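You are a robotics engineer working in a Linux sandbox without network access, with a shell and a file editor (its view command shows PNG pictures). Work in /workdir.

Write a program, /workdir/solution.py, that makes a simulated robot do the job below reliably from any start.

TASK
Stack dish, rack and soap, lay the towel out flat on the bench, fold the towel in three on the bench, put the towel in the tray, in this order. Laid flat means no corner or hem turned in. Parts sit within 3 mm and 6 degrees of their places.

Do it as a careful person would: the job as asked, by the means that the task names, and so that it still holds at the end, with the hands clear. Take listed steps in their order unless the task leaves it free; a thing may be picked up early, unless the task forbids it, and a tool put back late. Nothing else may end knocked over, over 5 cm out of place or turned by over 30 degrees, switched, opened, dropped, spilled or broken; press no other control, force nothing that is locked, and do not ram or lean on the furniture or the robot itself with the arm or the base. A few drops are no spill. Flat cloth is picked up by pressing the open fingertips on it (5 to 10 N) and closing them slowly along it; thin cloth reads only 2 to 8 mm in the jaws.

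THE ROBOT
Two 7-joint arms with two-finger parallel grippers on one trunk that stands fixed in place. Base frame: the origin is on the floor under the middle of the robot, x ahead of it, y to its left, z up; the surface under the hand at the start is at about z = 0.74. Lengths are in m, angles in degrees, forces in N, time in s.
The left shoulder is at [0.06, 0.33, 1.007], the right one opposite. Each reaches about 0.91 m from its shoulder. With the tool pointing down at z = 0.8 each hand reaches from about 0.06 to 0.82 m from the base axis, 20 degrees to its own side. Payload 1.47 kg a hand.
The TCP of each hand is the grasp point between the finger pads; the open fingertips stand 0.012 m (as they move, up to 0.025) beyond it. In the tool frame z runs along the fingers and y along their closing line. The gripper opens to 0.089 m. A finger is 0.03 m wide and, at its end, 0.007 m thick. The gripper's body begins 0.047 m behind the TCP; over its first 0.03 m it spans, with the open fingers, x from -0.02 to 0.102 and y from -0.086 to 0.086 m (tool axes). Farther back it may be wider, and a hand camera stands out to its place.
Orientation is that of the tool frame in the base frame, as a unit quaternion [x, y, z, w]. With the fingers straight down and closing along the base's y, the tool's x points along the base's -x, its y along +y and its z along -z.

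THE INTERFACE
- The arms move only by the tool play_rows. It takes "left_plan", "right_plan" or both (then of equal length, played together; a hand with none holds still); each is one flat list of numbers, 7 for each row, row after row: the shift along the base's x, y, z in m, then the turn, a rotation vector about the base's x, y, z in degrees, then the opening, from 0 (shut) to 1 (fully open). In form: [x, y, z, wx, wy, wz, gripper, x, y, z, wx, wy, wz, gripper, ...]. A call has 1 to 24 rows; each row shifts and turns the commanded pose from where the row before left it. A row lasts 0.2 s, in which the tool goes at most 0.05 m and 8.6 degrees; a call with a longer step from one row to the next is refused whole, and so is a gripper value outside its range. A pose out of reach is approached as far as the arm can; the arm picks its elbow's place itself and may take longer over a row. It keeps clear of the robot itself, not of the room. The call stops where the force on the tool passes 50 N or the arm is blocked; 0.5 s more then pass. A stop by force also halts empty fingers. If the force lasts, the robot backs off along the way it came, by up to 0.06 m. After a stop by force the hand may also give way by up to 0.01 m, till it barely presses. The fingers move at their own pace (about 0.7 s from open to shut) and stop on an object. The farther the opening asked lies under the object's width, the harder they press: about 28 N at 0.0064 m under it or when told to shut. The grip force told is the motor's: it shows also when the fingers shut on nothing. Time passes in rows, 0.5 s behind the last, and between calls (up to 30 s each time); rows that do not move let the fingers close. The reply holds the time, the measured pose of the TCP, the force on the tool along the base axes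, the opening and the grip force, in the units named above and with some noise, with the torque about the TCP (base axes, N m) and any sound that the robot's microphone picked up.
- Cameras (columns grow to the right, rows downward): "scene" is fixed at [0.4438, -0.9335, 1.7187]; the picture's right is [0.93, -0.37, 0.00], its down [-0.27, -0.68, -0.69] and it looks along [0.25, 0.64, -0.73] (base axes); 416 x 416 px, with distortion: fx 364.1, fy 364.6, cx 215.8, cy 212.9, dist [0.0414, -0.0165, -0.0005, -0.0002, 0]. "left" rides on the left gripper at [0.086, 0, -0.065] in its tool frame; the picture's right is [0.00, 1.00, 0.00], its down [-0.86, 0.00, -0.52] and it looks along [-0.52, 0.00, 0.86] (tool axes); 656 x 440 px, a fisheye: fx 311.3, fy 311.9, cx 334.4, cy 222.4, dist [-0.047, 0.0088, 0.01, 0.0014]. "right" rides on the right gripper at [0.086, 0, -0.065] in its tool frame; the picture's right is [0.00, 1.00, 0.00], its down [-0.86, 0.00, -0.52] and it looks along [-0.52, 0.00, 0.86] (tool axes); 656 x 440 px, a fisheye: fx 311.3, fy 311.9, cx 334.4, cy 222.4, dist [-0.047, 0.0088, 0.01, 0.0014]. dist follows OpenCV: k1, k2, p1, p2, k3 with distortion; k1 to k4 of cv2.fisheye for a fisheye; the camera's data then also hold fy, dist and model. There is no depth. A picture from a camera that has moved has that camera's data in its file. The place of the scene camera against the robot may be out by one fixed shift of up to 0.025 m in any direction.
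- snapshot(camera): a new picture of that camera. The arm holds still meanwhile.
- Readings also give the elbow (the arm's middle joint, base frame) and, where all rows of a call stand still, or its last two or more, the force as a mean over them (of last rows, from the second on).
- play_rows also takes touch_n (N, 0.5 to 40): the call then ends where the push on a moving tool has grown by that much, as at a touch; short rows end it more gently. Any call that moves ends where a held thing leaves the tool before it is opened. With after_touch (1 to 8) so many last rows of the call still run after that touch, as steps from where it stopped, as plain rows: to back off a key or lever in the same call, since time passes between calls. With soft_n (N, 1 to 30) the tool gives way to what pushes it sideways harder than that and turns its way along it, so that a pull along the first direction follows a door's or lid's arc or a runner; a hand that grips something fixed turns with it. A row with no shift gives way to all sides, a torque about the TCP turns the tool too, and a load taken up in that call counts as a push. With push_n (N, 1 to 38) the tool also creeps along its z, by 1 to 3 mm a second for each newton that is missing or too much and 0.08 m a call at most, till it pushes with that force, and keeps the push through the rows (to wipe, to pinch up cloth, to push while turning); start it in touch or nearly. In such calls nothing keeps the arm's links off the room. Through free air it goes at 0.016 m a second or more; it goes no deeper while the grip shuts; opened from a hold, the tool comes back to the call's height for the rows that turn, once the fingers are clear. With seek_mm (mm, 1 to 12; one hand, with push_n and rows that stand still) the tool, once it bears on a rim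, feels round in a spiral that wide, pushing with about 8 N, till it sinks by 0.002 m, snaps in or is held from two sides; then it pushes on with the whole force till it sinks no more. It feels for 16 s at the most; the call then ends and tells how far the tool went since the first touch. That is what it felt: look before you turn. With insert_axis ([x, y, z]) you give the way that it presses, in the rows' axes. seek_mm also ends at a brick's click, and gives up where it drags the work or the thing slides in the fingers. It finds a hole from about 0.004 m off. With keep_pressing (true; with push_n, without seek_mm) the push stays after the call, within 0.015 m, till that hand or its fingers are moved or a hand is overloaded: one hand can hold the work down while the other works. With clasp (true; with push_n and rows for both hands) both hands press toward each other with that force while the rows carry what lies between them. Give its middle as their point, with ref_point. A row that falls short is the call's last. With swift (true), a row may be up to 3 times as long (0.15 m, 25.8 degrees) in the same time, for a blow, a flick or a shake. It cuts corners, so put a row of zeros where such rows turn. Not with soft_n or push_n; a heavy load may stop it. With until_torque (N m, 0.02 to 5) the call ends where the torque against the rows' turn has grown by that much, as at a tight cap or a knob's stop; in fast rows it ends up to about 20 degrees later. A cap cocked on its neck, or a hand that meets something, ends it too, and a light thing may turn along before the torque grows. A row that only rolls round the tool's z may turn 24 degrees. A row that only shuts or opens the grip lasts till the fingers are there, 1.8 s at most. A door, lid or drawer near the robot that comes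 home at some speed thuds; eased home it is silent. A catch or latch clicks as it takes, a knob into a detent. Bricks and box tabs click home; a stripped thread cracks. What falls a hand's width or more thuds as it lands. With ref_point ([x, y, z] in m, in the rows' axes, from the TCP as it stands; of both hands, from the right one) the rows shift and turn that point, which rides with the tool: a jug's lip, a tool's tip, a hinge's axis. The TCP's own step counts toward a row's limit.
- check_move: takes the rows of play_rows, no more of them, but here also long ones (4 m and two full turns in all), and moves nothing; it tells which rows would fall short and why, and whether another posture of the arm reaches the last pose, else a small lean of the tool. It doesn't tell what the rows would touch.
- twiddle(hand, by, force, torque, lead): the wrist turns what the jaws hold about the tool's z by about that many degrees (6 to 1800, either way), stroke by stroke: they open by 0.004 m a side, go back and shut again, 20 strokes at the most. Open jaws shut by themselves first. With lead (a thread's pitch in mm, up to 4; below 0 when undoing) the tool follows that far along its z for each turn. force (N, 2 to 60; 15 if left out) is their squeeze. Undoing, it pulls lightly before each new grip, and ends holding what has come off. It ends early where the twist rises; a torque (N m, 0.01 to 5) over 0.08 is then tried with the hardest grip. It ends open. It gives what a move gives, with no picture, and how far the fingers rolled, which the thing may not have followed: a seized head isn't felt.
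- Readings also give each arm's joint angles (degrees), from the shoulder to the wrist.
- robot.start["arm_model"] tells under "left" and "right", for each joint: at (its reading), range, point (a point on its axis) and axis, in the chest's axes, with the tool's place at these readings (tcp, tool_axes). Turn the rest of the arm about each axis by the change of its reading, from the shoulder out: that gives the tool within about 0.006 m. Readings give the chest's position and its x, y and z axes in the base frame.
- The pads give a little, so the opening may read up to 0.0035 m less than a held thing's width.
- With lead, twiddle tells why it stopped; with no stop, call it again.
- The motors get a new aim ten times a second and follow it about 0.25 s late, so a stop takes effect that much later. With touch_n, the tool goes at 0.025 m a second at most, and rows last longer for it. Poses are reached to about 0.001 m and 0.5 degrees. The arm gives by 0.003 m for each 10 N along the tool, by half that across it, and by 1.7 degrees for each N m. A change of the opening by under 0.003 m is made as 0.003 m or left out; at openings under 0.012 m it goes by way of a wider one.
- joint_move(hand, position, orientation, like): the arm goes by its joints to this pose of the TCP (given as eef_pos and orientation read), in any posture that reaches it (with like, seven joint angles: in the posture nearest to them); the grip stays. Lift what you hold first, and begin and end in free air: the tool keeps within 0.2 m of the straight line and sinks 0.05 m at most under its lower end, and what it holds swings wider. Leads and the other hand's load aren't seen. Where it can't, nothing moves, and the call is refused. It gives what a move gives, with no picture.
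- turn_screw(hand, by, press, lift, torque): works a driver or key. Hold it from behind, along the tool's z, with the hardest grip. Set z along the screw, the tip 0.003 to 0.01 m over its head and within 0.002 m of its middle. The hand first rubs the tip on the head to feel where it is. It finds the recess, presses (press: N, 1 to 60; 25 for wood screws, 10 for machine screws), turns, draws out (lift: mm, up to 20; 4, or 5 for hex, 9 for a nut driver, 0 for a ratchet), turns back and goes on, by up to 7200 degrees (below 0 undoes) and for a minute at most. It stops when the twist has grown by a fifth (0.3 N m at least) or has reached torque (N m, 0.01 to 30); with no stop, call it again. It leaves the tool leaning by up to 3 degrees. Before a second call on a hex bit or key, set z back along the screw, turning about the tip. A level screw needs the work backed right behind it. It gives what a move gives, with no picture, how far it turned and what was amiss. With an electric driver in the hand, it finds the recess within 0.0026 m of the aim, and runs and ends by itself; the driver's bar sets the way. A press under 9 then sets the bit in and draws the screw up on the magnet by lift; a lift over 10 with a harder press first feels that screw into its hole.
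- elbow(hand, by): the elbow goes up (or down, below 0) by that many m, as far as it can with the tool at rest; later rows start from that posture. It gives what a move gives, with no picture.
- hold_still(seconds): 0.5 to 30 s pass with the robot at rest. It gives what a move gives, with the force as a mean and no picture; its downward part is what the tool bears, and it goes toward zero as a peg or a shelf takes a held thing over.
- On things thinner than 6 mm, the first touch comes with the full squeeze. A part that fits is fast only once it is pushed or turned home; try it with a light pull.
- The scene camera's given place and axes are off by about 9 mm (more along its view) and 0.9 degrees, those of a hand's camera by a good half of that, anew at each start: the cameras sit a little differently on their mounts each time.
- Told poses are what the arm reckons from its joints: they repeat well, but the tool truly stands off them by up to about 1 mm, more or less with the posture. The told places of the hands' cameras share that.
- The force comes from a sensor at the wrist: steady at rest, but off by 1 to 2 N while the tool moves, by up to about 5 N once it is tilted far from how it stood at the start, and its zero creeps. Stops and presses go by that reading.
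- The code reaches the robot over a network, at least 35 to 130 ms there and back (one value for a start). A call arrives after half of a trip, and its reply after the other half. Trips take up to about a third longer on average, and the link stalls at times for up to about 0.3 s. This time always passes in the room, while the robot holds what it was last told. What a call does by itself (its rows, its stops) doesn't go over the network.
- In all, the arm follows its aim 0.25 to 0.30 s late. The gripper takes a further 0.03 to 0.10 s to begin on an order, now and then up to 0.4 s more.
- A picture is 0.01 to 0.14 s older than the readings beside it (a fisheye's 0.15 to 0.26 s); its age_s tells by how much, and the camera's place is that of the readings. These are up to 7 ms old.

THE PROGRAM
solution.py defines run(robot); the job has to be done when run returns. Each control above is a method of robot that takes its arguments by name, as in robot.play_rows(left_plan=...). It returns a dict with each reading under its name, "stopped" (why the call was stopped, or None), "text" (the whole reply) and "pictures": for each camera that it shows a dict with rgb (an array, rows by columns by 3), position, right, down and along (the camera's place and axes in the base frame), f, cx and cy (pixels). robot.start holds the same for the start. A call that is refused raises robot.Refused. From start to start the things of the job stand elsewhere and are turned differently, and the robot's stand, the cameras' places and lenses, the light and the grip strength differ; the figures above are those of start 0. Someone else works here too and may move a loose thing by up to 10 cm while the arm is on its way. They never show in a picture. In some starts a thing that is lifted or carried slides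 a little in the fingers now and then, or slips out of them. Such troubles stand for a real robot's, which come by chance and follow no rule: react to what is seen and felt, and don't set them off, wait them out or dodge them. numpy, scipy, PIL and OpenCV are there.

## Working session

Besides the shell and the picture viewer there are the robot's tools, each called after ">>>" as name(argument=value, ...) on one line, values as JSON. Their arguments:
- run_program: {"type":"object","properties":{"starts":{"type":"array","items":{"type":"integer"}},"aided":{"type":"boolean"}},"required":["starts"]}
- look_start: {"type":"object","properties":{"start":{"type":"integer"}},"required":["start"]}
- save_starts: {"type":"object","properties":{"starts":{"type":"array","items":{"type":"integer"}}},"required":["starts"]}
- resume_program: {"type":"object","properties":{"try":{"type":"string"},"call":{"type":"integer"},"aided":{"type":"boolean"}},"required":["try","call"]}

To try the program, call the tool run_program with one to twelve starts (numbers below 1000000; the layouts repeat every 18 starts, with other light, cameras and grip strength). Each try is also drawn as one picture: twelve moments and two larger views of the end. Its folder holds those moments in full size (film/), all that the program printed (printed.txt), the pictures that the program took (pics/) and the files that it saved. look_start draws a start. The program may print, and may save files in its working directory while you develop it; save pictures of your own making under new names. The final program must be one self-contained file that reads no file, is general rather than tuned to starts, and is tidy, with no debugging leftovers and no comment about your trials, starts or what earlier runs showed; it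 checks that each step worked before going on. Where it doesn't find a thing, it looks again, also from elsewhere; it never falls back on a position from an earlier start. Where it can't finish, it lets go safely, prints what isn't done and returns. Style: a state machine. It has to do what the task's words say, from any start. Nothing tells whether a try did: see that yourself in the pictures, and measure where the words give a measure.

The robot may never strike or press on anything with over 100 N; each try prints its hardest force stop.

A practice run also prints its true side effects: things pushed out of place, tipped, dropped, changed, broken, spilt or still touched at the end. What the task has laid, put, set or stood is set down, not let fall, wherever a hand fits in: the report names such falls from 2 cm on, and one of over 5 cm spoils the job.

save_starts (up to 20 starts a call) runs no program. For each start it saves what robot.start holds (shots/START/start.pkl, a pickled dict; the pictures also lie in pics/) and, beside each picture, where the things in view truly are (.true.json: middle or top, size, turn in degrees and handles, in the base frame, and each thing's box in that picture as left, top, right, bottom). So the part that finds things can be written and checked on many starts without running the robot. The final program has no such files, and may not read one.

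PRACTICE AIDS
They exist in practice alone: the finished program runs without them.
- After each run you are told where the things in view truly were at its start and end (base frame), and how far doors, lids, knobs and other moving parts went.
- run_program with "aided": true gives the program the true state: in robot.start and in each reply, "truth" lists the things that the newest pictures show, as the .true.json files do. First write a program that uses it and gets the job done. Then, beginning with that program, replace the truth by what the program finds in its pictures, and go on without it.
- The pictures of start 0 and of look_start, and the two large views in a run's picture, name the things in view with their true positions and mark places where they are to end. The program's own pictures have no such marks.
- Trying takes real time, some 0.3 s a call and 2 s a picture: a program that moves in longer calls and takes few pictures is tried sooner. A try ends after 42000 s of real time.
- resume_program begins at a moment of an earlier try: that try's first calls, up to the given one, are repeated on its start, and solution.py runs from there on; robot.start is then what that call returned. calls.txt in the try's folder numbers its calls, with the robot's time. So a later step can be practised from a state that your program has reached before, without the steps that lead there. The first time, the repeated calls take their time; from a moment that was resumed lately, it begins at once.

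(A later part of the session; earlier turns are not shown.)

```bash
cd /workdir; cat src/b_vision.py src/d_eyes.py src/f_cloth.py
```

```text
# ---------------------------------------------------------------- pictures

UNSEEN, WOOD, PINK, GREEN, WHITE, GREY, DARK = range(7)
TINTS = {WOOD: (0.0, 0.0), PINK: (0.15, 0.38), GREEN: (-0.41, 0.02), GREY: (-0.21, 0.30)}
BENCH_SIZE = (0.8, 1.2)
TRAY_SIZE, TRAY_WALL, TRAY_TOP = (0.365, 0.215), 0.0075, BENCH_Z + 0.028


class View:
    """A hand camera's picture. Colours are taken relative to the bench's wood, which undoes any cast."""

    def __init__(self, rig, hand, picture, mount):
        self.hand, self.picture, self.mount = hand, picture, mount
        self.rgb = np.asarray(picture["rgb"], np.float32)
        self.seen = self.unhidden(rig)
        logs = np.log(cv2.GaussianBlur(self.rgb, (0, 0), 1.0) + 4.0)
        colour = np.dstack([logs[..., 0] - logs[..., 1], logs[..., 2] - logs[..., 1], logs[..., 1]])
        warm = self.seen & (colour[..., 2] > 3.7) & (colour[..., 0] > 0.03) & (colour[..., 1] < -0.17)
        if warm.sum() < 2000:
            raise Trouble("the bench is not in the picture")
        self.colour = colour - np.median(colour[warm], axis=0)

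    def camera(self, mount=None):
        """The camera's place and axes, with the correction (shift, turn) of its mount."""
        mount = self.mount if mount is None else mount
        axes = np.array([self.picture[k] for k in ("right", "down", "along")], float)
        return self.picture["position"] + mount[:3] @ axes, Rotation.from_rotvec(mount[3:]).as_matrix() @ axes

    def project(self, points, mount=None):
        place, axes = self.camera(mount)
        p, pic = (points - place) @ axes.T, self.picture
        off = np.maximum(np.hypot(p[..., 0], p[..., 1]), 1e-9)
        angle = np.minimum(np.arctan2(off, p[..., 2]), 1.5)
        scale = angle * np.polyval(np.r_[pic["dist"][::-1], 1.0], angle ** 2) / off
        return np.stack([pic["cx"] + pic["f"] * scale * p[..., 0], pic["cy"] + pic["fy"] * scale * p[..., 1]], -1)

    def unhidden(self, rig):
        """The pixels inside the lens's circle that neither the own gripper nor the other arm covers."""
        seen = np.zeros(self.rgb.shape[:2], np.uint8)
        cv2.circle(seen, (int(self.picture["cx"]), int(self.picture["cy"])), int(1.0 * self.picture["f"]), 1, -1)
        tool, half = rig.pose(self.hand), rig.opening(self.hand) / 2
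        tip = tip_reach(2 * half) + 0.001
        boxes = [((-0.017, 0.017), (half - 0.002, half + 0.011), (tip - 0.035, tip)),
                 ((-0.018, 0.018), (half - 0.002, half + 0.024), (tip - 0.065, tip - 0.035)),
                 ((-0.022, 0.022), (half * 0.6, half + 0.04), (-0.1, tip - 0.055)),
                 ((-0.04, 0.04), (0.0, 0.06), (-0.1, -0.052))]
        for box, side in itertools.product(boxes, (1, -1)):
            corners = np.array(list(itertools.product(*box))) * [1, side, 1]
            pairs = np.array([(a + b) / 2 for a, b in itertools.combinations_with_replacement(corners, 2)])
            pixels = self.project(tool.p + pairs @ tool.axes.T)
            cv2.fillConvexPoly(seen, cv2.convexHull(pixels.astype(np.int32)), 0)
        other = OTHER[self.hand]
        shell = unit([p for p in itertools.product((-1, 0, 1), repeat=3) if any(p)])
        place, axes = self.camera()
        for ball, radius in zip(rig.arm[other].balls(rig.joints(other)), Arm.RADII + 0.012):
            if (ball - place) @ axes[2] > radius:
                cv2.fillConvexPoly(seen, cv2.convexHull(self.project(ball + radius * shell).astype(np.int32)), 0)
        return cv2.erode(seen, np.ones((7, 7), np.uint8), borderValue=0) > 0

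    def sample(self, image, pixels):
        """The picture's values at pixels that are given in rows and columns."""
        return cv2.remap(image.astype(np.float32), pixels.astype(np.float32), None, cv2.INTER_LINEAR)

    def classes(self, points):
        """What is seen at these points of the room."""
        pixels = self.project(points)
        colour = self.sample(self.colour, pixels)
        nearest = np.argmin([length(colour[..., :2] - tint) for tint in TINTS.values()], axis=0)
        found = np.array(list(TINTS))[nearest]
        found[(found == GREY) & (colour[..., 2] > 0.14)] = WHITE
        found[(found == GREY) & (colour[..., 2] < -0.5)] = DARK
        found[self.sample(self.seen, pixels) < 0.99] = UNSEEN
        return found


class Grid:
    """Points on a level plane, laid out like a picture's pixels."""

    def __init__(self, middle, half, z, pitch):
        self.pitch = pitch
        self.low = np.asarray(middle[:2], float) - half
        steps = np.arange(int(2 * half / pitch) + 1) * pitch
        self.points = at(self.low + np.stack(np.meshgrid(steps, steps), -1), z)

    def place(self, pixels):
        return self.low + np.asarray(pixels, float) * self.pitch

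    def pixels(self, xy):
        return (np.asarray(xy)[..., :2] - self.low) / self.pitch

    def read(self, image, xy):
        pixels = self.pixels(xy)
        return ndimage.map_coordinates(image.astype(np.float32), [pixels[..., 1], pixels[..., 0]], order=1)

    def blobs(self, mask, least_area):
        """The connected parts of a mask, the largest first."""
        labels, count = ndimage.label(mask)
        areas = np.bincount(labels.ravel(), minlength=count + 1)[1:] * self.pitch ** 2
        return [labels == k + 1 for k in np.argsort(-areas) if areas[k] >= least_area]

    def box(self, mask):
        """The least rectangle round a mask, its long axis first."""
        middle, size, angle = cv2.minAreaRect(np.argwhere(mask)[:, ::-1].astype(np.float32))
        if size[0] < size[1]:
            size, angle = size[::-1], angle + 90
        return Patch(self.place(middle), wrap(angle, 180), (np.array(size) + 1) * self.pitch)

    def match(self, evidence, size, angles, profile):
        """The rectangle of this size that fits the evidence best, and how well.

        The profile tells what the evidence counts for, by its distance outside the rectangle's edge.
        """
        reach = int((length(size) / 2 + max(profile)) / self.pitch) + 1
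        offsets = np.stack(np.meshgrid(*[np.arange(-reach, reach + 1) * self.pitch] * 2), -1)

        def fit(angle):
            kernel = np.interp(Patch((0, 0), angle, size).gap(offsets), list(profile), list(profile.values()))
            score = cv2.filter2D(evidence.astype(np.float32), -1, kernel, borderType=cv2.BORDER_CONSTANT)
            _, top, _, where = cv2.minMaxLoc(score)
            return top * self.pitch ** 2, angle, where

        rough = max(map(fit, angles))[1]
        score, angle, where = max(map(fit, rough + (angles[1] - angles[0]) * np.linspace(-0.8, 0.8, 9)))
        return Patch(self.place(where), angle, size), score


def find_bench(views):
    """The bench's top, its first axis pointing away from the robot."""
    grid = Grid((0.7, 0.0), 1.0, BENCH_Z, 0.006)
    evidence = 0.0
    for view in views:
        found = view.classes(grid.points)
        evidence = evidence + np.where(found == WOOD, 1.0, np.where(found == UNSEEN, 0.0, -0.5))
    return grid.match(evidence, BENCH_SIZE, np.arange(-45.0, 46.0, 3.0), {-0.004: 1, 0.004: -1, 0.06: -1, 0.064: 0})[0]


def find_tray(view, bench):
    """The tray, by the band of shade along its walls, or None."""
    grid = Grid(view.camera()[0], 0.6, BENCH_Z + 0.012, 0.004)
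    wood = (view.classes(grid.points) == WOOD) & (bench.gap(grid.points) < 0.03)
    bright = view.sample(view.colour[..., 2], view.project(grid.points)) * wood
    around = cv2.GaussianBlur(bright, (0, 0), 7) / (cv2.GaussianBlur(wood.astype(np.float32), (0, 0), 7) + 1e-3)
    shade = np.clip((around - bright - 0.08) / 0.12, 0.0, 1.0) * wood
    tray, score = grid.match(shade, TRAY_SIZE, bench.angle + np.arange(-90.0, 90.0, 3.0),
                             {-0.04: 0, -0.03: -0.5, -0.02: 0, -0.006: 1, 0.008: 0})
    return tray if score > 0.0056 else None


def find_clutter(views, bench, known):
    """Rectangles round whatever else stands on the bench."""
    grid = Grid(bench.middle, 0.7, BENCH_Z, 0.005)
    found = np.array([view.classes(grid.points) for view in views])
    strange = (found != UNSEEN).any(0) & ~np.isin(found, (WOOD, PINK)).any(0) & (bench.gap(grid.points) < -0.03)
    for patch in known:
        strange &= patch.gap(grid.points) > 0.03
    return [grid.box(blob) for blob in grid.blobs(ndimage.binary_opening(strange, iterations=2), 0.003)]


# ---------------------------------------------------------------- looking

class Eyes:
    """Takes pictures with the hand cameras, from poses that the arms have room for."""

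    def __init__(self, rig):
        self.rig = rig
        self.mount = {h: np.zeros(6) for h in HANDS}

    def look(self, hand):
        picture = self.rig.robot.snapshot(camera=hand)["pictures"][hand]
        return View(self.rig, hand, picture, self.mount[hand])

    def rise(self, hand, z):
        """Takes a hand straight up to this height, if it is lower."""
        pose = self.rig.pose(hand)
        if pose.p[2] < z - 0.01:
            lifted = pose.raised(z - pose.p[2])
            self.rig.follow({hand: lifted})

    def look_over(self, hand, target, height, turn, lean):
        """A picture from above the target; the wrist is turned by about `turn` from the arm's own bearing."""
        rig, arm, plans = self.rig, self.rig.arm[hand], []
        out = arm.azimuth(target)
        for more, less, ahead in itertools.product((0, 25, -25, 50, -50, 90, -90), (0, 12), (0.0, -0.06, 0.06, -0.14)):
            yaw = out + turn + more
            pose = Pose((0, 0, 0), yaw, heading(yaw) * (lean - less))
            place = at(np.asarray(target)[:2] + ahead * heading(out), BENCH_Z + height) - pose.axes @ CAMERA_IN_TOOL
            plans.append((abs(more) / 40 + less / 15 + abs(ahead) / 0.04, [pose.moved_to(place)]))
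        pose = rig.pick(hand, [plan[1:] for plan in sorted(plans, key=lambda plan: plan[0])], rig.joints(OTHER[hand]))[0][0]
        self.rise(hand, min(pose.p[2], BENCH_Z + 0.13))
        rig.go(hand, pose, settle=2)
        return self.look(hand)

    def park(self, hand):
        """Puts a hand in front of its own shoulder, out of the other's way."""
        rig = self.rig
        plans = [([Pose(at(rig.arm[hand].shoulder[:2] + reach * heading(rig.bench.angle + SIDE[hand] * swing), BENCH_Z + 0.31),
                        rig.bench.angle)],) for swing, reach in itertools.product((0, -10, -20), (0.34, 0.40))]
        pose = rig.pick(hand, plans)[0][0]
        if length(rig.pose(hand).p - pose.p) > 0.02:
            self.rise(hand, BENCH_Z + 0.15)
            rig.go(hand, pose)


# ---------------------------------------------------------------- the towel in pictures

TOWEL_SIZE = np.array([0.40, 0.30])
CLOTH_Z = BENCH_Z + 0.005


class Tip:
    """A place where the towel's outline comes to a point: where it points, and how wide it opens in degrees."""

    def __init__(self, p, out, spread):
        self.p, self.out, self.spread = p, out, spread


class Sheet:
    """The towel's outline on the bench, as one or more pictures show it."""

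    def __init__(self, views, middle, half, z=CLOTH_Z):
        self.grid = grid = Grid(middle, half, z, 0.002)
        found = np.array([view.classes(grid.points) for view in views])
        self.seen = (found != UNSEEN).any(0)
        pink = ndimage.binary_closing(self.seen & np.isin(found, (PINK, UNSEEN)).all(0), iterations=2)
        blobs = grid.blobs(ndimage.binary_opening(pink, iterations=2), 0.0008)
        if not blobs:
            raise Trouble("the towel is not in sight")
        self.mask = ndimage.binary_fill_holes(np.any(blobs, axis=0))
        self.area = self.mask.sum() * grid.pitch ** 2
        self.box = grid.box(self.mask)
        self.whole = ndimage.binary_erosion(self.seen, iterations=3)[self.mask].all()

    def tips(self, radius=0.05):
        reach = int(radius / self.grid.pitch)
        offsets = np.stack(np.meshgrid(*[np.arange(-reach, reach + 1)] * 2), -1)
        disk = (length(offsets) <= reach) / (length(offsets) <= reach).sum()
        cover, known, *pull = (cv2.filter2D(image.astype(np.float32), -1, kernel, borderType=cv2.BORDER_CONSTANT)
                               for image, kernel in ((self.mask, disk), (self.seen, disk), (self.mask, disk * offsets[..., 0]),
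                                                     (self.mask, disk * offsets[..., 1])))
        inside = ndimage.binary_erosion(self.seen, iterations=6)
        found = []
        for contour in cv2.findContours(self.mask.astype(np.uint8), cv2.RETR_EXTERNAL, cv2.CHAIN_APPROX_NONE)[0]:
            x, y = contour[:, 0].T
            share = cover[y, x] + (1 - known[y, x]) / 2
            for k in np.argsort(share):
                p = self.grid.place([x[k], y[k]])
                lowest = share[k] <= np.take(share, np.arange(k - reach // 2, k + reach // 2 + 1), mode="wrap").min()
                if share[k] < 0.42 and lowest and inside[y[k], x[k]] and all(length(p - tip.p) > 0.03 for tip in found):
                    found.append(Tip(p, -unit([pull[0][y[k], x[k]], pull[1][y[k], x[k]]]), 360 * float(cover[y[k], x[k]])))
        return found

    def missing(self, xy):
        """How far these points are from the cloth."""
        return self.grid.read(ndimage.distance_transform_edt(~self.mask) * self.grid.pitch, xy)

    def strays_from(self, other):
        """How far this outline is off an earlier one, leaving aside the worst fifth."""
        rim = self.mask & ~ndimage.binary_erosion(self.mask) & ndimage.binary_erosion(self.seen, iterations=4)
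        depth = ndimage.distance_transform_edt(other.mask) + ndimage.distance_transform_edt(~other.mask)
        return np.percentile(other.grid.read(depth * other.grid.pitch, self.grid.points[rim]), 80) if rim.any() else np.inf

    def frame(self, angle):
        """The least rectangle round the outline, its first axis near this bearing."""
        turn = wrap(self.box.angle - angle, 90)
        swapped = abs(wrap(self.box.angle - angle, 180)) > 45
        return Patch(self.box.middle, angle + turn, self.box.size[::-1] if swapped else self.box.size)

    def fills(self, frame, size, tolerance, share, blunt):
        """Whether the outline is a full rectangle of this size."""
        return bool((np.abs(frame.size - size) < tolerance).all() and self.area > share * frame.size.prod()
                    and self.missing(frame.corners()).max() < blunt)

    def hem(self, angle, end):
        """The short hem at the near (-1) or the far (1) end, as a patch with no length, if both its corners show."""
        best = (30.0, None)
        for left, right in itertools.permutations(self.tips(), 2):
            hem = Patch((left.p + right.p) / 2, bearing(left.p - right.p) - 90, (0.0, length(left.p - right.p)))
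            hem.angle = angle + wrap(hem.angle - angle)
            askew = max(abs(wrap(bearing(hem.axes @ tip.out * [end, side]) - 45)) + abs(tip.spread - 90) / 2
                        for tip, side in ((left, 1), (right, -1)))
            if abs(hem.angle - angle) < 40 and abs(hem.size[1] - TOWEL_SIZE[1] + 0.01) < 0.03 and askew < best[0]:
                best = (askew, hem)
        return best[1]

    def edge(self, angle, end):
        """The widest straight piece of the outline at the near (-1) or the far (1) end, as a patch with no length."""
        outline = self.grid.place(np.argwhere(self.mask & ~ndimage.binary_erosion(self.mask))[:, ::-1])

        def front(turn):
            frame = Patch((0, 0), angle + turn, (0, 0))
            uv = frame.local(outline)
            span = uv[end * uv[:, 0] > (end * uv[:, 0]).max() - 0.014, 1]
            ends = [frame.place([end * (end * uv[np.abs(uv[:, 1] - v + 0.025 * side) < 0.015, 0]).max(initial=-9.0), v])
                    for v, side in ((span.max(), 1), (span.min(), -1))]
            return np.ptp(span), ends

        width, (left, right) = max(map(front, range(-36, 37, 2)), key=lambda found: found[0])
        return Patch((left + right) / 2, angle + wrap(bearing(left - right) - 90 - angle), (0.0, width))


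def hanging_length(view, holder):
    """How far the towel hangs down from the fingertips that hold it."""
    sideways = at(across(unit((holder - view.camera()[0])[:2])), 0.0)
    drop, aside = np.meshgrid(np.arange(0.1, 0.52, 0.003), np.arange(-0.16, 0.16, 0.003), indexing="ij")
    pink = view.classes(holder + aside[..., None] * sideways - drop[..., None] * [0.0, 0.0, 1.0]) == PINK
    pink = ndimage.binary_opening(pink, iterations=1)
    return float(drop[pink].max()) if pink.any() else 0.0


# ---------------------------------------------------------------- room on the bench

class Worktop:
    """What stands on the bench, and where the towel and the hands have room."""

    def __init__(self, rig, low, tall):
        self.rig, self.low, self.tall = rig, low, tall
        self.grid = Grid(rig.bench.middle, 0.9, BENCH_Z, 0.005)
        points = self.grid.points
        self.to_tall = np.min([patch.gap(points) for patch in tall], axis=0)
        self.to_any = np.min([patch.gap(points) for patch in low] + [self.to_tall, -rig.bench.gap(points)], axis=0)

    def gap(self, xy):
        """The room that cloth has at these places."""
        return self.grid.read(self.to_any, xy)

    def tall_gap(self, xy):
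        return self.grid.read(self.to_tall, xy)

    def site(self, cloth, hands, aloft=(), turns=range(-90, 91, 5), facing=0.0):
        """The frame in which a step has most room, as a patch with no size.

        In that frame, `cloth` has points where the towel lies, `aloft` where it or a hand passes low over the
        bench, and `hands` has (hand, point, height, greatest lean, the frame's axis to lean along or None).
        """
        rig, best = self.rig, (-np.inf, None)
        steps = np.meshgrid(np.arange(-0.45, 0.1, 0.01), np.arange(-0.3, 0.301, 0.01))
        spots = rig.bench.place(np.stack(steps, -1).reshape(-1, 2))
        for turn in turns:
            axes = Patch((0, 0), facing + turn, (0, 0)).axes
            room = self.gap(spots[:, None] + np.asarray(cloth) @ axes).min(1)
            for point in aloft:
                room = np.minimum(room, self.tall_gap(spots + np.asarray(point) @ axes))
            spare = np.inf
            for hand, point, height, most, along in hands:
                xy = spots + np.asarray(point) @ axes
                out = xy - rig.arm[hand].shoulder[:2]
                out = unit(out if along is None else np.outer(out @ axes[along], axes[along]))
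                leans = np.linspace(0.0, most, 3)[:, None, None] * out
                spare = np.minimum(spare, rig.spare(hand, at(xy, BENCH_Z + height), leans).max(0))
            score = (np.minimum(room, 0.02) + 0.15 * np.minimum(room, 0.06) + 3 * np.minimum(spare, 0.0)
                     + 0.15 * np.minimum(spare, 0.08) - 0.0002 * abs(turn))
            if score.max() > best[0]:
                k = score.argmax()
                best = (score[k], Patch(spots[k], facing + turn, (0, 0)))
                best[1].room, best[1].spare = room[k], spare[k]
        return best[1]
```

```bash
cd /workdir; cat src/g_open.py src/h_fold.py
```

```text
# ---------------------------------------------------------------- holding the towel

DEEP, SHALLOW = 0.035, 0.023
HANG_HEIGHT = 0.52
TALL_TOP = BENCH_Z + 0.075


class Hands:
    """Pinches, carries and lets go of cloth."""

    def __init__(self, rig, eyes, top):
        self.rig, self.eyes, self.top = rig, eyes, top
        self.flip = dict.fromkeys(HANDS, 0.0)
        reaches = [(h, (u, 0.125 * SIDE[h]), *rest) for h in HANDS
                   for u, *rest in ((0.16, 0.0, 30, None), (0.23, 0.37, 65, None), (-0.23, 0.4, 65, None),
                                    (-0.18, 0.0, 32, 1), (0.06, 0.0, 15, 1))]
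        self.site = top.site(Patch((0, 0), 0, TOWEL_SIZE).outline(4), reaches)
        self.middle = self.site.place([-0.03, 0.0])

    def holding(self):
        return [h for h in HANDS if self.rig.grip[h] == 0 and self.rig.opening(h) > 0.0015]

    def apart(self):
        return length(self.rig.pose("left").tips() - self.rig.pose("right").tips())

    def overlook(self, target, angle=0.0, z=CLOTH_Z):
        """The whole outline from above, with the hands clear."""
        rig = self.rig
        self.eyes.park("right")
        for yaw, height in ((angle - 90, 0.44), (angle - 90, 0.5), (angle, 0.5), (angle + 90, 0.5)):
            view = self.eyes.look_over("left", target, height, wrap(yaw - rig.arm["left"].azimuth(target)), 16)
            try:
                sheet = Sheet([view], rig.bench.place([-0.15, 0.0]), 0.6, z)
            except Trouble:
                target = self.middle
                continue
            if sheet.whole:
                break
            target = sheet.box.middle
        else:
            raise Trouble("the towel does not show as a whole")
        return sheet

    def fits(self, hand, grasp, opening):
        """Whether the arm reaches a grasp, and the fingers and the gripper's body have room there."""
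        fingers = grasp.p + np.array([(x, y * (opening / 2 + 0.008), 0.02) for x in (-0.015, 0.015) for y in (-1, 1)]) @ grasp.axes.T
        body = grasp.p + np.array([(x, y, -0.047) for x in (-0.02, 0.04, 0.102) for y in (-0.086, 0.0, 0.086)]) @ grasp.axes.T
        return (self.top.gap(fingers).min() > 0.003 and self.rig.spare(hand, grasp.tips(), grasp.lean) > -0.006
                and ((self.top.tall_gap(body) > 0.015) | (body[:, 2] > TALL_TOP)).all())

    def grasp(self, hand, xy, yaw, opening, most=25.0):
        """The pose that sets the open fingertips on the cloth at xy; it leans only about their closing line."""
        pose = self.rig.reaching(hand, xy, 0.008, yaw, heading(yaw), most)
        return pose.backed(tip_reach(opening) - SHUT_TIP).raised(0.015 * np.sin(np.radians(length(pose.lean))))

    def tip_grasp(self, hand, tip, inset=DEEP):
        """The grasp across a tip, with the camera outside it if that can be; or None."""
        xy, rig = tip.p - inset * tip.out, self.rig
        for flip in (0.0, 180.0):
            yaw = rig.easy_yaw(hand, xy, bearing(tip.out) + flip, 360.0)
            grasp = self.grasp(hand, xy, yaw, tip_opening(inset))
            if abs(yaw - rig.arm[hand].azimuth(xy)) < 158 and self.fits(hand, grasp, tip_opening(inset)):
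                return grasp
        return None

    def pinch(self, grasps, opening, drift=(0.0, 0.0), force=7.0):
        """Presses the open fingertips on the cloth and shuts them slowly; tells whether all of them caught it."""
        rig, share = self.rig, opening / FULL_OPENING
        rig.follow({h: grasp.backed(0.025) for h, grasp in grasps.items()}, step=0.02, grips=dict.fromkeys(grasps, share), settle=1)
        rig.follow(grasps, step=0.005, touch_n=4)
        rows = [np.r_[np.zeros(6), share]] * 4 + [np.r_[np.divide(drift, 8), np.zeros(4), share * k / 8] for k in range(7, -1, -1)]
        rig.play(dict.fromkeys(grasps, rows + [np.zeros(7)]), push_n=force)
        try:
            self.carry({h: rig.pose(h).raised(0.02) for h in grasps}, step=0.01)
        except Trouble:
            return False
        return True

    def take_tip(self, hand, tip, cost, inset):
        """Pinches the tip that has the least cost, once two looks agree on it."""
        rig, height, misses = self.rig, 0.13, 0
        for _ in range(7):
            grasp = self.tip_grasp(hand, tip, inset)
            if grasp is None:
                raise Trouble("the towel's tip is out of reach")
            self.eyes.rise(hand, grasp.p[2] + height)
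            rig.go(hand, grasp.raised(height), [grasp], grip=1.0, settle=2)
            tips = [t for t in Sheet([self.eyes.look(hand)], tip.p, 0.25).tips() if self.tip_grasp(hand, t, inset)]
            if not tips:
                raise Trouble("no tip of the towel shows")
            before, tip = tip, min(tips, key=lambda t: cost(t, tip))
            if height < 0.1 and length(tip.p - before.p) < 0.015:
                grasp = self.tip_grasp(hand, tip, inset)
                self.flip[hand] = 0.0 if heading(grasp.yaw) @ tip.out > 0 else 180.0
                if self.pinch({hand: grasp}, tip_opening(inset)):
                    return
                self.let_go([hand])
                misses, inset = misses + 1, inset + 0.007
                if misses == 2:
                    break
            height = 0.065 if length(tip.p - before.p) < 0.08 or height > 0.1 else 0.13
            cost = nearness
        raise Trouble("the towel's tip was not caught")

    def held_at(self, hand, xy, height, out, way=None):
        """The pose that holds the pinched tip this high over xy, pointing along the bearing `out` as far as may be."""
        rest = self.rig.arm[hand].azimuth(xy)
        now = self.rig.pose(hand).yaw
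        yaw = np.clip(now + wrap(out - self.flip[hand] - now), rest - 140, rest + 140)
        return self.rig.reaching(hand, xy, height, yaw, way)

    def carry(self, paths, step=0.03, **options):
        """Moves hands that hold the cloth, and sees that they still do."""
        stopped = self.rig.follow(paths, step=step, **options)
        if not set(paths) <= set(self.holding()):
            raise Trouble("the towel has slipped out")
        return stopped

    def let_go(self, hands, opening=0.04, drift=(0.0, 0.0)):
        rig = self.rig
        rig.play(dict.fromkeys(hands, [np.r_[np.divide(drift, 4), np.zeros(4), opening / FULL_OPENING * k / 4] for k in range(1, 5)]))
        rig.follow({h: rig.pose(h).raised(0.08) for h in hands}, step=0.02)

    def sink(self, hands):
        """Lowers the hands that hold the towel till it lies in the middle of the bench."""
        paths = {}
        for hand in hands:
            pose, xy = self.rig.pose(hand), self.site.place([-0.03, 0.09 * SIDE[hand] * (len(hands) - 1)])
            height = max(pose.tips()[2] - BENCH_Z, 0.1)
            paths[hand] = [self.rig.reaching(hand, xy, h, pose.yaw) for h in (height, 0.03)]
        self.rig.follow(paths, step=0.03, gentle=True)

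    def put_down(self):
        """After trouble: lays down what is still held, and opens both hands clear of it."""
        holders = self.holding()
        for hand in set(HANDS) - set(holders):
            if self.rig.grip[hand] < 0.2:
                self.let_go([hand])
            if holders:
                self.eyes.park(hand)
        if holders:
            self.sink(holders)
            self.let_go(holders)


def tip_opening(inset):
    return min(2 * inset + 0.015, 0.075)


def nearness(tip, before):
    return length(tip.p - before.p)


# ---------------------------------------------------------------- opening the towel

class Opener:
    """Gets from a heap to two neighbouring corners, by way of the corners that hang lowest."""

    def __init__(self, hands):
        self.hands, self.rig, self.eyes, self.top = hands, hands.rig, hands.eyes, hands.top
        self.holder = self.drop = self.peak = None
        self.trails = {h: self.trail_site(h) for h in HANDS}
        ends = [(h, (u, v * SIDE[h]), height, most, 0) for h in HANDS for u, v, height, most in ((0.0, 0.34, 0.07, 30), (0.18, 0.22, 0.3, 60))]
        self.across = self.top.site([(0.02, 0.13), (0.02, -0.13), (0.14, 0.1), (0.14, -0.1)],
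                                    ends + [(h, (0.11, -0.07 * SIDE[h]), 0.0, 0, None) for h in HANDS],
                                    aloft=[(u, v) for u in (0.0, 0.1) for v in (-0.17, 0.17)], turns=range(-30, 31, 5))

    def trail_site(self, hand):
        """Where this hand trails the towel toward its own side, so that the other can take the trailing tip."""
        cloth = [(-0.02, 0.0), (0.08, 0.09), (0.08, -0.09), (0.22, 0.12), (0.22, -0.12)]
        hands = [(hand, (0.0, 0.0), HANG_HEIGHT, 60, None), (hand, (0.32, 0.0), 0.1, 40, None),
                 (OTHER[hand], (0.02, 0.0), 0.0, 0, None), (OTHER[hand], (0.12, 0.0), 0.0, 0, None)]
        return self.top.site(cloth, hands, aloft=[(0.29, 0.08), (0.29, -0.08), (-0.06, 0.06), (-0.06, -0.06)],
                             turns=range(-70, 71, 10), facing=90 * SIDE[hand])

    def take_heap(self, sheet):
        """Pinches the heap where it comes to a point."""
        choices = [(abs(tip.spread - 80) / 30 - 15 * min(self.top.gap([tip.p])[0], 0.08) + length(grasp.lean) / 10
                    + abs(grasp.yaw - self.rig.arm[hand].azimuth(tip.p) - 60 * SIDE[hand]) / 200, hand, tip)
                   for tip in sheet.tips() for hand in HANDS for grasp in [self.hands.tip_grasp(hand, tip)] if grasp]
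        if not choices:
            raise Trouble("the towel shows no tip within reach")
        _, self.holder, tip = min(choices, key=lambda choice: choice[0])
        if self.holder == "right":
            self.eyes.park("left")
        self.hands.take_tip(self.holder, tip, nearness, DEEP)

    def hang(self):
        """Lifts the towel till it hangs free, and measures it with the other hand's camera."""
        rig, hand, site = self.rig, self.holder, self.trails[self.holder]
        looker, plans = OTHER[hand], []
        for swing, distance, lean in itertools.product((50, 70, 30, 90), (0.27, 0.23), (35, 25)):
            way = heading(rig.arm[looker].azimuth(site.middle) - SIDE[looker] * swing)
            plans.append(([Pose(at(site.middle - distance * way, BENCH_Z + 0.26), bearing(way) + 90 * SIDE[looker], lean * way)],))
        pose = rig.pick(looker, plans)[0][0]
        self.eyes.rise(looker, BENCH_Z + 0.15)
        rig.go(looker, pose, grip=1.0)
        path = [self.hands.held_at(hand, site.place([u, 0.0]), height, site.angle) for u, height in ((0.13, 0.38), (0.0, HANG_HEIGHT))]
        self.hands.carry({hand: [rig.pose(hand).raised(0.04)] + path}, gentle=True, settle=4)
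        self.drop = max(hanging_length(self.eyes.look(looker), rig.pose(hand).tips()), 0.22)

    def trail(self):
        """Lays the lowest tip on the bench, and pinches it with the other hand."""
        hand, site = self.holder, self.trails[self.holder]
        path = [self.hands.held_at(hand, site.place([u, 0.0]), self.drop + dz, site.angle) for u, dz in ((0.0, 0.02), (0.1, -0.025), (0.32, -0.15))]
        self.hands.carry({hand: path}, gentle=True)
        guess = Tip(site.place([0.07, 0.0]), -site.axes[0], 90.0)
        self.hands.take_tip(OTHER[hand], guess, lambda tip, _: site.local(tip.p)[0] + 0.0005 * tip.spread, SHALLOW)
        self.holder = OTHER[hand]

    def hand_over(self):
        """The hand that held the towel first lays its part down and lets go."""
        old = OTHER[self.holder]
        site = self.trails[old]
        self.hands.carry({old: self.hands.held_at(old, site.place([0.25, 0.0]), 0.04, site.angle)})
        self.hands.let_go([old])

    def diagonal_poses(self, u, width, height):
        """Poses that hold the diagonal; the hands lean inward, so that their cameras face the cloth."""
        site, poses = self.across, {}
        for hand in HANDS:
            pose = self.hands.held_at(hand, site.place([u, SIDE[hand] * width / 2]), height, site.angle + SIDE[hand] * 90, site.axes[0])
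            lean = pose.lean - SIDE[hand] * site.axes[1] * max(30 - length(pose.lean), 0.0)
            poses[hand] = Pose(pose.tips(), pose.yaw, lean).backed(SHUT_TIP)
        return poses

    def trail_peaks(self):
        """Draws the diagonal between the hands straight, and lays the two corners that hang from it on the bench."""
        hands = self.hands
        poses = self.diagonal_poses(0.17, min(hands.apart(), 0.35), 0.36)
        hands.carry({h: [self.rig.pose(h).raised(0.03), poses[h]] for h in HANDS}, gentle=True, settle=2)
        hands.carry(self.diagonal_poses(0.17, 0.435, 0.36), step=0.004, touch_n=3)
        steps = [self.diagonal_poses(u, hands.apart(), height) for u, height in ((0.19, 0.24), (0.0, 0.1))]
        hands.carry({h: [poses[h] for poses in steps] for h in HANDS}, gentle=True, settle=2)

    def take_peak(self):
        """Keeps the hand that is nearer to the better of these corners, and pinches that corner with the other."""
        hands, site = self.hands, self.across
        sheet = Sheet([self.eyes.look(h) for h in HANDS], site.place([0.1, 0.0]), 0.3)
        choices = []
        for tip in sheet.tips():
            u, v = site.local(tip.p)
            taker = "right" if v > 0 else "left"
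            if u > 0.06 and 0.02 < abs(v) < 0.13 and tip.out @ site.axes[0] > 0.7 and hands.tip_grasp(taker, tip):
                doubled = self.rig.opening(OTHER[taker]) > 0.0095
                choices.append((abs(tip.spread - 90) / 20 + abs(abs(v) - 0.07) / 0.03 - u / 0.02 + doubled, taker, tip))
        if not choices:
            raise Trouble("no corner trails clearly")
        _, self.holder, tip = min(choices, key=lambda choice: choice[0])
        side = SIDE[self.holder]
        hands.carry({self.holder: hands.held_at(self.holder, site.place([0.04, side * 0.14]), 0.04, site.angle + side * 90)})
        hands.let_go([self.holder])
        hands.take_tip(self.holder, tip, nearness, SHALLOW)


# ---------------------------------------------------------------- laying and folding

HEM_STRIP = 0.03


class Folder:
    """Lays the towel flat by a short hem, and folds it."""

    def __init__(self, hands):
        self.hands, self.rig, self.eyes, self.top, self.site = hands, hands.rig, hands.eyes, hands.top, hands.site

    def spread(self):
        """Lifts two pinched corners and draws the cloth between them taut; tells how far apart they then are."""
        hands = self.hands
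        poses = self.corner_poses(-0.15, min(hands.apart(), 0.2), 0.43)
        hands.carry({h: [self.rig.pose(h).raised(0.03), poses[h]] for h in HANDS}, gentle=True, settle=2)
        hands.carry(self.corner_poses(-0.15, 0.31, 0.43), step=0.004, touch_n=3)
        return hands.apart()

    def corner_poses(self, u, width, height):
        site = self.site
        return {h: self.hands.held_at(h, site.place([u, SIDE[h] * width / 2]), height, site.angle + SIDE[h] * 40) for h in HANDS}

    def lay_away(self):
        """Lays the towel out behind its two held corners, which lead away from the robot."""
        width = self.hands.apart() - 0.008
        steps = [self.corner_poses(u, width, height) for u, height in ((-0.27, 0.43), (-0.235, 0.375), (0.11, 0.055), (0.175, 0.007))]
        self.hands.carry({h: [poses[h] for poses in steps] for h in HANDS}, gentle=True)
        self.hands.let_go(HANDS, 0.06)

    def hem_grasps(self, hem, end, most=35.0):
        """Grasps at both ends of a hem that close across it; or None."""
        rig = self.rig
        width = hem.size[1] - (0.05 if hem.size[1] > 0.27 else 0.06)
        spots = {h: hem.place([-end * (HEM_STRIP - HEM_OPENING / 2), SIDE[h] * width / 2]) for h in HANDS}
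        for turns, least in (((-90, -90), 0.2), ((90, -90), 0.135), ((90, 90), 0.2)):
            grasps = {h: self.hands.grasp(h, spots[h], hem.angle + turn, HEM_OPENING, most) for h, turn in zip(HANDS, turns)}
            if width > least and all(abs(grasp.yaw - rig.arm[h].azimuth(spots[h])) < 158 and self.hands.fits(h, grasp, HEM_OPENING)
                                     for h, grasp in grasps.items()):
                return grasps
        return None

    def take_hem(self, sheet, hem, end):
        """Pinches both ends of a hem, after a look whether the towel still lies as it did."""
        rig, grasps = self.rig, self.hem_grasps(hem, end)
        if grasps is None:
            raise Trouble("the hem is out of reach")
        for hand in HANDS:
            self.eyes.rise(hand, BENCH_Z + 0.1)
            rig.go(hand, grasps[hand].raised(0.07), [grasps[hand]], grip=1.0, settle=2)
        if Sheet([self.eyes.look(h) for h in HANDS], hem.middle, 0.2).strays_from(sheet) > 0.02:
            raise Trouble("the towel has been moved")
        if not self.hands.pinch(grasps, HEM_OPENING, -end * HEM_OPENING / 2 * hem.axes[0]):
            raise Trouble("the hem was not caught")

    def hem_path(self, frame, steps, way=None):
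        """Paths for both hands through (distance along the frame, height), with the held hem across it."""
        width, paths = self.hands.apart(), {}
        for hand in HANDS:
            yaw = self.rig.pose(hand).yaw
            yaw += wrap(frame.angle + 90 - yaw, 180)
            paths[hand] = [self.rig.reaching(hand, frame.place([u, SIDE[hand] * width / 2]), height, yaw, way if height < 0.1 else None)
                           for u, height in steps]
        return paths

    def lay_back(self):
        """Lifts the towel by its near hem, so that the far corners fall open, and lays it out toward the robot."""
        site = self.site
        self.hands.carry(self.hem_path(site, ((-0.1, 0.12), (0.12, 0.33), (0.235, 0.42)), site.axes[1]), gentle=True, settle=4)
        self.hands.carry(self.hem_path(site, ((0.225, 0.35), (-0.1, 0.05), (-0.155, 0.006)), site.axes[1]), gentle=True)
        self.hands.let_go(HANDS, HEM_OPENING, -HEM_DRIFT * site.axes[0])

    def pull_needed(self, frame):
        """How far the flat towel must be drawn toward the robot for its far hem to be in reach; or None."""
        for most, pull in itertools.product((12.0, 30.0), np.arange(0.0, 0.15, 0.01)):
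            rest = Patch(frame.place([TOWEL_SIZE[0] / 6 - pull, 0.0]), frame.angle, frame.size * [2 / 3, 1])
            hem = Patch(rest.place([rest.size[0] / 2 + 0.01, 0.0]), frame.angle, (0.0, frame.size[1]))
            if self.top.gap(rest.outline()).min() > 0.008 and self.hem_grasps(hem, 1, most):
                return pull
        return None

    def fold(self, sheet, frame, end, travel, rest, pull=0.0):
        """Turns the hem at one end of the frame over toward the other end, and sets it down `rest` high."""
        hem = Patch(frame.place([end * frame.size[0] / 2, 0.0]), frame.angle, (0.0, frame.size[1]))
        self.take_hem(sheet, hem, end)
        start = end * (pull - HEM_INSET - HEM_DRIFT)
        if pull:
            self.hands.carry(self.hem_path(hem, [(start, 0.02)], hem.axes[1]), step=0.02, gentle=True)
        arc = ((0.05, 0.028), (0.275, 0.073), (0.5, 0.088), (0.75, 0.073), (0.95, rest + 0.02), (1.0, rest))
        self.hands.carry(self.hem_path(hem, [(start - end * share * travel, height) for share, height in arc], hem.axes[1]), step=0.025)
        self.hands.let_go(HANDS, 0.031)


# ---------------------------------------------------------------- into the tray

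PACKET_OPENING = 0.07


class Carrier:
    """Takes the folded towel by one end and lays it in the tray."""

    def __init__(self, hands):
        self.hands, self.rig, self.eyes = hands, hands.rig, hands.eyes
        self.hand = self.lead = None

    def lay_path(self, hand, tray, lead, yaw):
        """The poses that draw the hanging packet into the tray, the held end leading along the bearing `lead`."""
        turn = wrap(tray.angle - lead, 180)
        frame = Patch(tray.middle, lead + turn, tray.size)
        return [self.rig.reaching(hand, frame.place([u, 0.0]), height, yaw + turn)
                for u, height in ((-0.16, 0.32), (-0.145, 0.25), (0.07, 0.06), (0.105, 0.018))]

    def plans(self, packet, tray):
        """Ways to do it, the easiest first, as (hand, path, direction into the packet, lead)."""
        found = []
        for hand, out, lead, flip in itertools.product(HANDS, (packet.angle, packet.angle + 180), (tray.angle, tray.angle + 180), (90, -90)):
            arm, inward = self.rig.arm[hand], -heading(out)
            xy = packet.middle - (packet.size[0] / 2 - 0.024) * inward
            yaw = self.rig.easy_yaw(hand, xy, out + flip, 360.0)
            pitched = self.hands.grasp(hand, xy, yaw, PACKET_OPENING, 30.0)
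            grasp = Pose(pitched.p + [0.0, 0.0, 0.006], yaw, pitched.lean + 12 * inward)
            if self.hands.fits(hand, grasp, PACKET_OPENING):
                lifted = self.rig.reaching(hand, xy + 0.1 * inward, 0.31, yaw)
                laid = self.lay_path(hand, tray, lead, self.rig.easy_yaw(hand, tray.middle, lead + flip, 360.0))
                cost = (length(grasp.lean) + 3 * length(laid[-1].lean) + length(laid[0].lean) / 3 + abs(laid[0].yaw - yaw) / 6
                        + sum(abs(pose.yaw - arm.azimuth(pose.p)) for pose in (grasp, laid[0])) / 10)
                found.append((cost, hand, [grasp.raised(0.07), grasp, lifted] + laid, inward, lead))
        return [plan[1:] for plan in sorted(found, key=lambda plan: plan[0])]

    def take(self, packet, tray):
        """Pinches all three layers at one end, and lifts the packet over the tray."""
        rig = self.rig
        plan = next((plan for plan in self.plans(packet, tray) if rig.best_posture(plan[0], plan[1])[1] > SAFE_GAP), None)
        if plan is None:
            raise Trouble("no arm finds a way to the tray")
        hand, path, inward, self.lead = plan
        self.hand = hand
        self.eyes.park(OTHER[hand])
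        rig.go(hand, path[0], path[1:], grip=1.0, settle=2)
        if not self.hands.pinch({hand: path[1]}, PACKET_OPENING, 0.015 * inward, 8.0):
            raise Trouble("the folded towel was not caught")
        self.hands.carry({hand: path[2:4]}, step=0.025, gentle=True, settle=3)

    def lay(self, tray):
        rig, hand = self.rig, self.hand
        self.hands.carry({hand: self.lay_path(hand, tray, self.lead, rig.pose(hand).yaw)}, step=0.025, gentle=True)
        self.hands.let_go([hand], 0.05)
```

```bash
cd /workdir; cat dev/f0.py dev/f3.py dev/x_common.py dev/mk.sh; cat dev/rep.py; ls runs/024_start5 runs/024_start5/pics | head -30
```

```text
WATCH[:]=['towel']
trace(Sheet,'strays_from','edge','hem')
trace(Hands,'overlook','take_tip','pinch','let_go','put_down')
trace(Opener,'take_heap','hang','trail','hand_over','trail_peaks','take_peak')
trace(Folder,'spread','lay_away','take_hem','lay_back','pull_needed','fold')
trace(Carrier,'take','lay')
def setup(robot):
    robot=Spy(robot); g=Rig(robot); eyes=Eyes(g); MOUNT.append(eyes.mount)
    V=[View(g,h,robot.start['pictures'][h],eyes.mount[h]) for h in HANDS]
    g.bench=find_bench(V); board=find_board(V,g.bench); tray=find_tray(V[1],g.bench)
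    stack=Patch(board.middle,board.angle,(0.28,0.12))
    top=Worktop(g,[board,tray],[stack]+find_clutter(V,g.bench,[Patch(board.middle,board.angle,board.size+0.15),tray]))
    H=Hands(g,eyes,top)
    return robot,g,eyes,H,Opener(H),Folder(H),Carrier(H),tray
def tell(name,s,a):
    f=s.frame(a); say('RESULT',name,f.size,'fill %.3f'%(s.area/f.size.prod()),'miss',s.missing(f.corners())); return f
def passB(F,wipe):
    H,site,g=F.hands,F.site,F.rig
    H.carry(F.hem_path(site,((-0.16,0.12),(-0.22,0.36),(-0.27,0.43)),site.axes[1]),gentle=True,settle=3)
    H.carry(F.hem_path(site,((-0.24,0.385),(0.1,0.06),(0.16,0.03),(0.17,0.011)),site.axes[1]),gentle=True)
    if wipe:
        g.set_grip(dict.fromkeys(HANDS,0.03/FULL_OPENING),3)
        g.follow({h:g.reaching(h,g.pose(h).p[:2]+0.06*site.axes[0],0.012,g.pose(h).yaw) for h in HANDS},step=0.015)
        g.follow({h:g.pose(h).raised(0.08) for h in HANDS},step=0.02)
    else: H.let_go(HANDS,0.04)
def passA(F,_):
    H,site=F.hands,F.site
    H.carry(F.hem_path(site,((-0.1,0.12),(0.12,0.33),(0.235,0.43)),site.axes[1]),gentle=True,settle=3)
    H.carry(F.hem_path(site,((0.215,0.37),(-0.1,0.07),(-0.18,0.045),(-0.18,0.006)),site.axes[1]),gentle=True)
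    H.let_go(HANDS,0.05,-0.025*site.axes[0])
def slide(F,f):
    g=F.rig; P={h:g.reaching(h,f.place([f.size[0]/2-0.05,SIDE[h]*0.11]),0.008,f.angle-90) for h in HANDS}
    for h in HANDS: g.go(h,P[h].raised(0.04),[P[h]],grip=0.0)
    g.follow(P,step=0.008,touch_n=4)
    g.play(dict.fromkeys(HANDS,[np.zeros(7)]*3+[np.r_[0.008*f.axes[0],np.zeros(5)]]*7),push_n=5)
    g.follow({h:g.pose(h).raised(0.08) for h in HANDS},step=0.02,grips=dict.fromkeys(HANDS,0.0))
    g.set_grip(dict.fromkeys(HANDS,0.5))
def open_up(H,O,F,s):
    O.take_heap(s)
    for k in range(3):
        O.hang(); say('DROP',O.drop)
        O.trail()
        if O.drop>0.43: break
        O.hand_over()
    else: raise Trouble('no corner')
    O.trail_peaks(); O.take_peak()
    d=F.spread()
    if d>0.3: raise Trouble('long')
    F.lay_away()
@guarded
def run(robot):
    global HEM_STRIP,HEM_OPENING
    k=int(robot.start['left_eef_pos'][0]*1e4)
    robot,g,eyes,H,O,F,C,tray=setup(robot); a=H.site.angle
    V=[(passB,0.022,0),(passB,0.03,1),(passA,0.03,0),(passB,0.03,0),(passB,0.04,1),(passA,0.04,0)]
    last=None; bad=0
    while True:
        s=H.overlook(H.site.middle,a); f=s.frame(a); t=next((t for t in robot.truth if t['name']=='towel'),None)
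        say('RESULT','%.2f'%t['lies_open'],f.size)
        if g.now['clock']>470: break
        try:
            if last is passA and t['lies_open']<0.985 and t['lies_open']>0.85:
                say('STATE','slide'); last=None; slide(F,f); continue
            hem=s.hem(a,-1); clean=False
            if hem is not None:
                c=np.array(t['own_corners']); ends=[c[np.argmin(length(c[:,:2]-hem.place([0,sd*hem.size[1]/2]))),:2] for sd in (1,-1)]
                true=Patch(np.mean(ends,0),bearing(ends[0]-ends[1])-90,(0,length(ends[0]-ends[1])))
                clean=abs(true.size[1]-0.297)<0.008 and length(true.middle-hem.middle)<0.012
                if clean: hem=true
            hem=hem or s.edge(a,-1)
            fn,HEM_STRIP,wipe=V[k%6] if clean else (passB,0.04,1); HEM_OPENING=HEM_STRIP+0.008
            if s.area<0.07 or F.hem_grasps(hem,-1) is None or bad>=3: last=None; bad=0; open_up(H,O,F,s); continue
            k+=clean; bad=0 if clean else bad+1; last=fn
            say('STATE','%s%d%s%s'%(fn.__name__[-1],HEM_STRIP*1000,'w'*wipe,'' if clean else '?')); F.take_hem(s,hem,-1); fn(F,wipe)
        except Trouble as e:
            say('TROUBLE x TROUBLE',e); last=None; H.put_down()

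import time, pickle, traceback
T0=time.time(); LOG=[]; DBG=open('debug.txt','w'); TAG=['']
np.set_printoptions(precision=4,suppress=True,linewidth=200)
def say(*a): print(*a,file=DBG,flush=True)
def brief(t):
    if t['name']=='towel': return 'towel open %.2f top %.3f c %s'%(t['lies_open'],t['top_z'],t['own_corners'])
    return '%s %s y%s t%s'%(t['name'].split()[-1],t['centre'],t['yaw'],t['tilt'])
class Spy:
    def __init__(s,robot): s.r=robot; s.n=0; s.last=robot.start; s.truth=robot.start.get('truth')
    def __getattr__(s,k):
        f=getattr(s.r,k)
        if k in('start','Refused') or not callable(f): return f
        def call(**kw):
            s.n+=1
            try: l=f(**kw)
            except s.r.Refused as e: say('#',s.n,k,'REFUSED',e); raise
            if k=='snapshot':
                h=kw['camera']; s.truth=l.get('truth')
                if h!='scene':
                    LOG.append(dict(hand=h,tag=TAG[0],call=s.n,mount=MOUNT[0][h].copy() if MOUNT else None,now={a:b for a,b in s.last.items() if a not in('pictures','truth','arm_model')},picture={a:b for a,b in l['pictures'][h].items() if a!='rgb'},truth=l.get('truth')))
                    pickle.dump(LOG,open('log.pkl','wb'))
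                say('#',s.n,'LOOK',h,'[%d]'%(len(LOG)-1),*[brief(t) for t in l.get('truth',[]) if t['name'].split()[-1] in WATCH])
                return l
            s.last=l
            hands=[kw['hand']] if 'hand' in kw else [h for h in HANDS if h+'_plan' in kw] or HANDS
            for h in hands:
                say('#',s.n,'%s%s t%.1f'%(k[:5],len(kw.get(h+'_plan',[]))//7 or '',l['clock']),h[0],l[h+'_eef_pos'],'F',l[h+'_contact_force'],*(['T',l[h+'_wrist_torque']] if 'touch_n' in kw else []),'op',l[h+'_opening'],l[h+'_finger_force'],'q',' '.join('%d'%v for v in l[h+'_joint angles']),*['%s=%s'%(a,b) for a,b in kw.items() if a.endswith('_n')],l['stopped'] or '',*[x for x in l['text'].split('\n') if 'reach' in x or 'sound' in x or 'heard' in x])
            return l
        return call
MOUNT=[]; WATCH=['dish','rack','soap']
def show(v):
    if isinstance(v,Part): return '%s%s y%.1f t%.1f s%.2f'%(v.kind,v.p,v.yaw,v.tilt,v.support)
    if isinstance(v,Patch): return 'patch%s a%.1f %s'%(v.middle,v.angle,v.size)
    if isinstance(v,Pose): return 'pose%s y%.0f l%s'%(v.p,v.yaw,v.lean.round())
    if isinstance(v,(tuple,list)): return '('+', '.join(show(x) for x in v[:6])+')'
    if isinstance(v,dict): return '{'+', '.join('%s:%s'%(k,show(x)) for k,x in v.items())+'}'
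    if isinstance(v,View): return 'view'
    if isinstance(v,float): return '%.4f'%v
    if type(v).__name__=='Tip': return 'tip%s o%.0f s%.0f'%(v.p.round(3),bearing(v.out),v.spread)
    if type(v).__name__=='Sheet': return 'sheet %s area %.3f'%(show(v.box),v.area/0.12)
    if callable(v): return ''
    return str(v)[:150]
def trace(cls,*names):
    for n in names:
        def wrapf(f,n):
            def g(*a,**k):
                say('>',n,*[show(x) for x in a[1:]]); TAG[0]=n
                try: r=f(*a,**k)
                except Trouble as e: say('<',n,'TROUBLE',e); raise
                if r is not None: say('<',n,show(r))
                return r
            return g
        setattr(cls,n,wrapf(getattr(cls,n),n))
def guarded(f):
    def run(robot):
        try: f(robot)
        except Exception as e: say(traceback.format_exc()); print('CRASH',repr(e)[:150])
    return run
#!/bin/bash
# usage: mk.sh experiment.py ... -> solution.py
cd /workdir; cat src/[a-y]_*.py dev/x_common.py "$@" > solution.py; python3 -c "import ast;ast.parse(open('solution.py').read())"
import sys,glob,re
run=sys.argv[1]
for d in sorted(glob.glob(f'/workdir/runs/{run}_start*'),key=lambda d:int(d.split('start')[1])):
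    if len(sys.argv)>2 and d.split('start')[1] not in sys.argv[2:]: continue
    out=[]; t=0; op={}
    for l in open(d+'/debug.txt'):
        l=l.strip(); w=l.split()
        m=re.match(r'# (\d+) \S+ t([\d.]+) (\w) .* op ([\d.]+)',l)
        if m: t=float(m[2]); op[m[3]]=float(m[4])
        if l.startswith('DROP'): out.append('d%.2f'%float(w[1]))
        elif 'TROUBLE' in l and not (out and out[-1].endswith(l.split('TROUBLE')[1]+']')): out.append('[%s:%s]'%(w[1],l.split('TROUBLE')[1]))
        elif l.startswith('< pinch'): out.append('p' if 'True' in l else 'MISS'); out[-1]+='%d/%d'%tuple(round(1000*op.get(h,0)) if op.get(h,1)<0.03 else 0 for h in 'lr')
        elif l.startswith('< spread'): out.append('sp'+w[2][:5])
        elif l.startswith('STATE'): out.append('\n    <%s@%d>'%(w[1],t) if w[1] in('assess','check_first_fold','check_packet','check_tray','survey','check_stack') else w[1])
        elif l.startswith('RESULT'): out.append('{%s}'%re.sub(r'\s+',' ',re.sub(r'(0\.\d{3})\d',r'\1',l[7:])).replace('0.','.'))
        elif l.startswith('> ') and w[1] in('take_heap','take_hem','fold','take','lay','take_peak'): out.append(w[1].replace('take_',''))
        elif 'Error' in l or 'REFUSED' in l or ('stopped' in l.lower() and 'touch_n' not in l): out.append('!!'+l[:150])
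    print(d.split('start')[1],' '.join(out),'t%d'%t)
runs/024_start5:
calls.txt
debug.txt
film.png
log.pkl
printed.txt
solution.pyls: cannot access 'runs/024_start5/pics': No such file or directory
```

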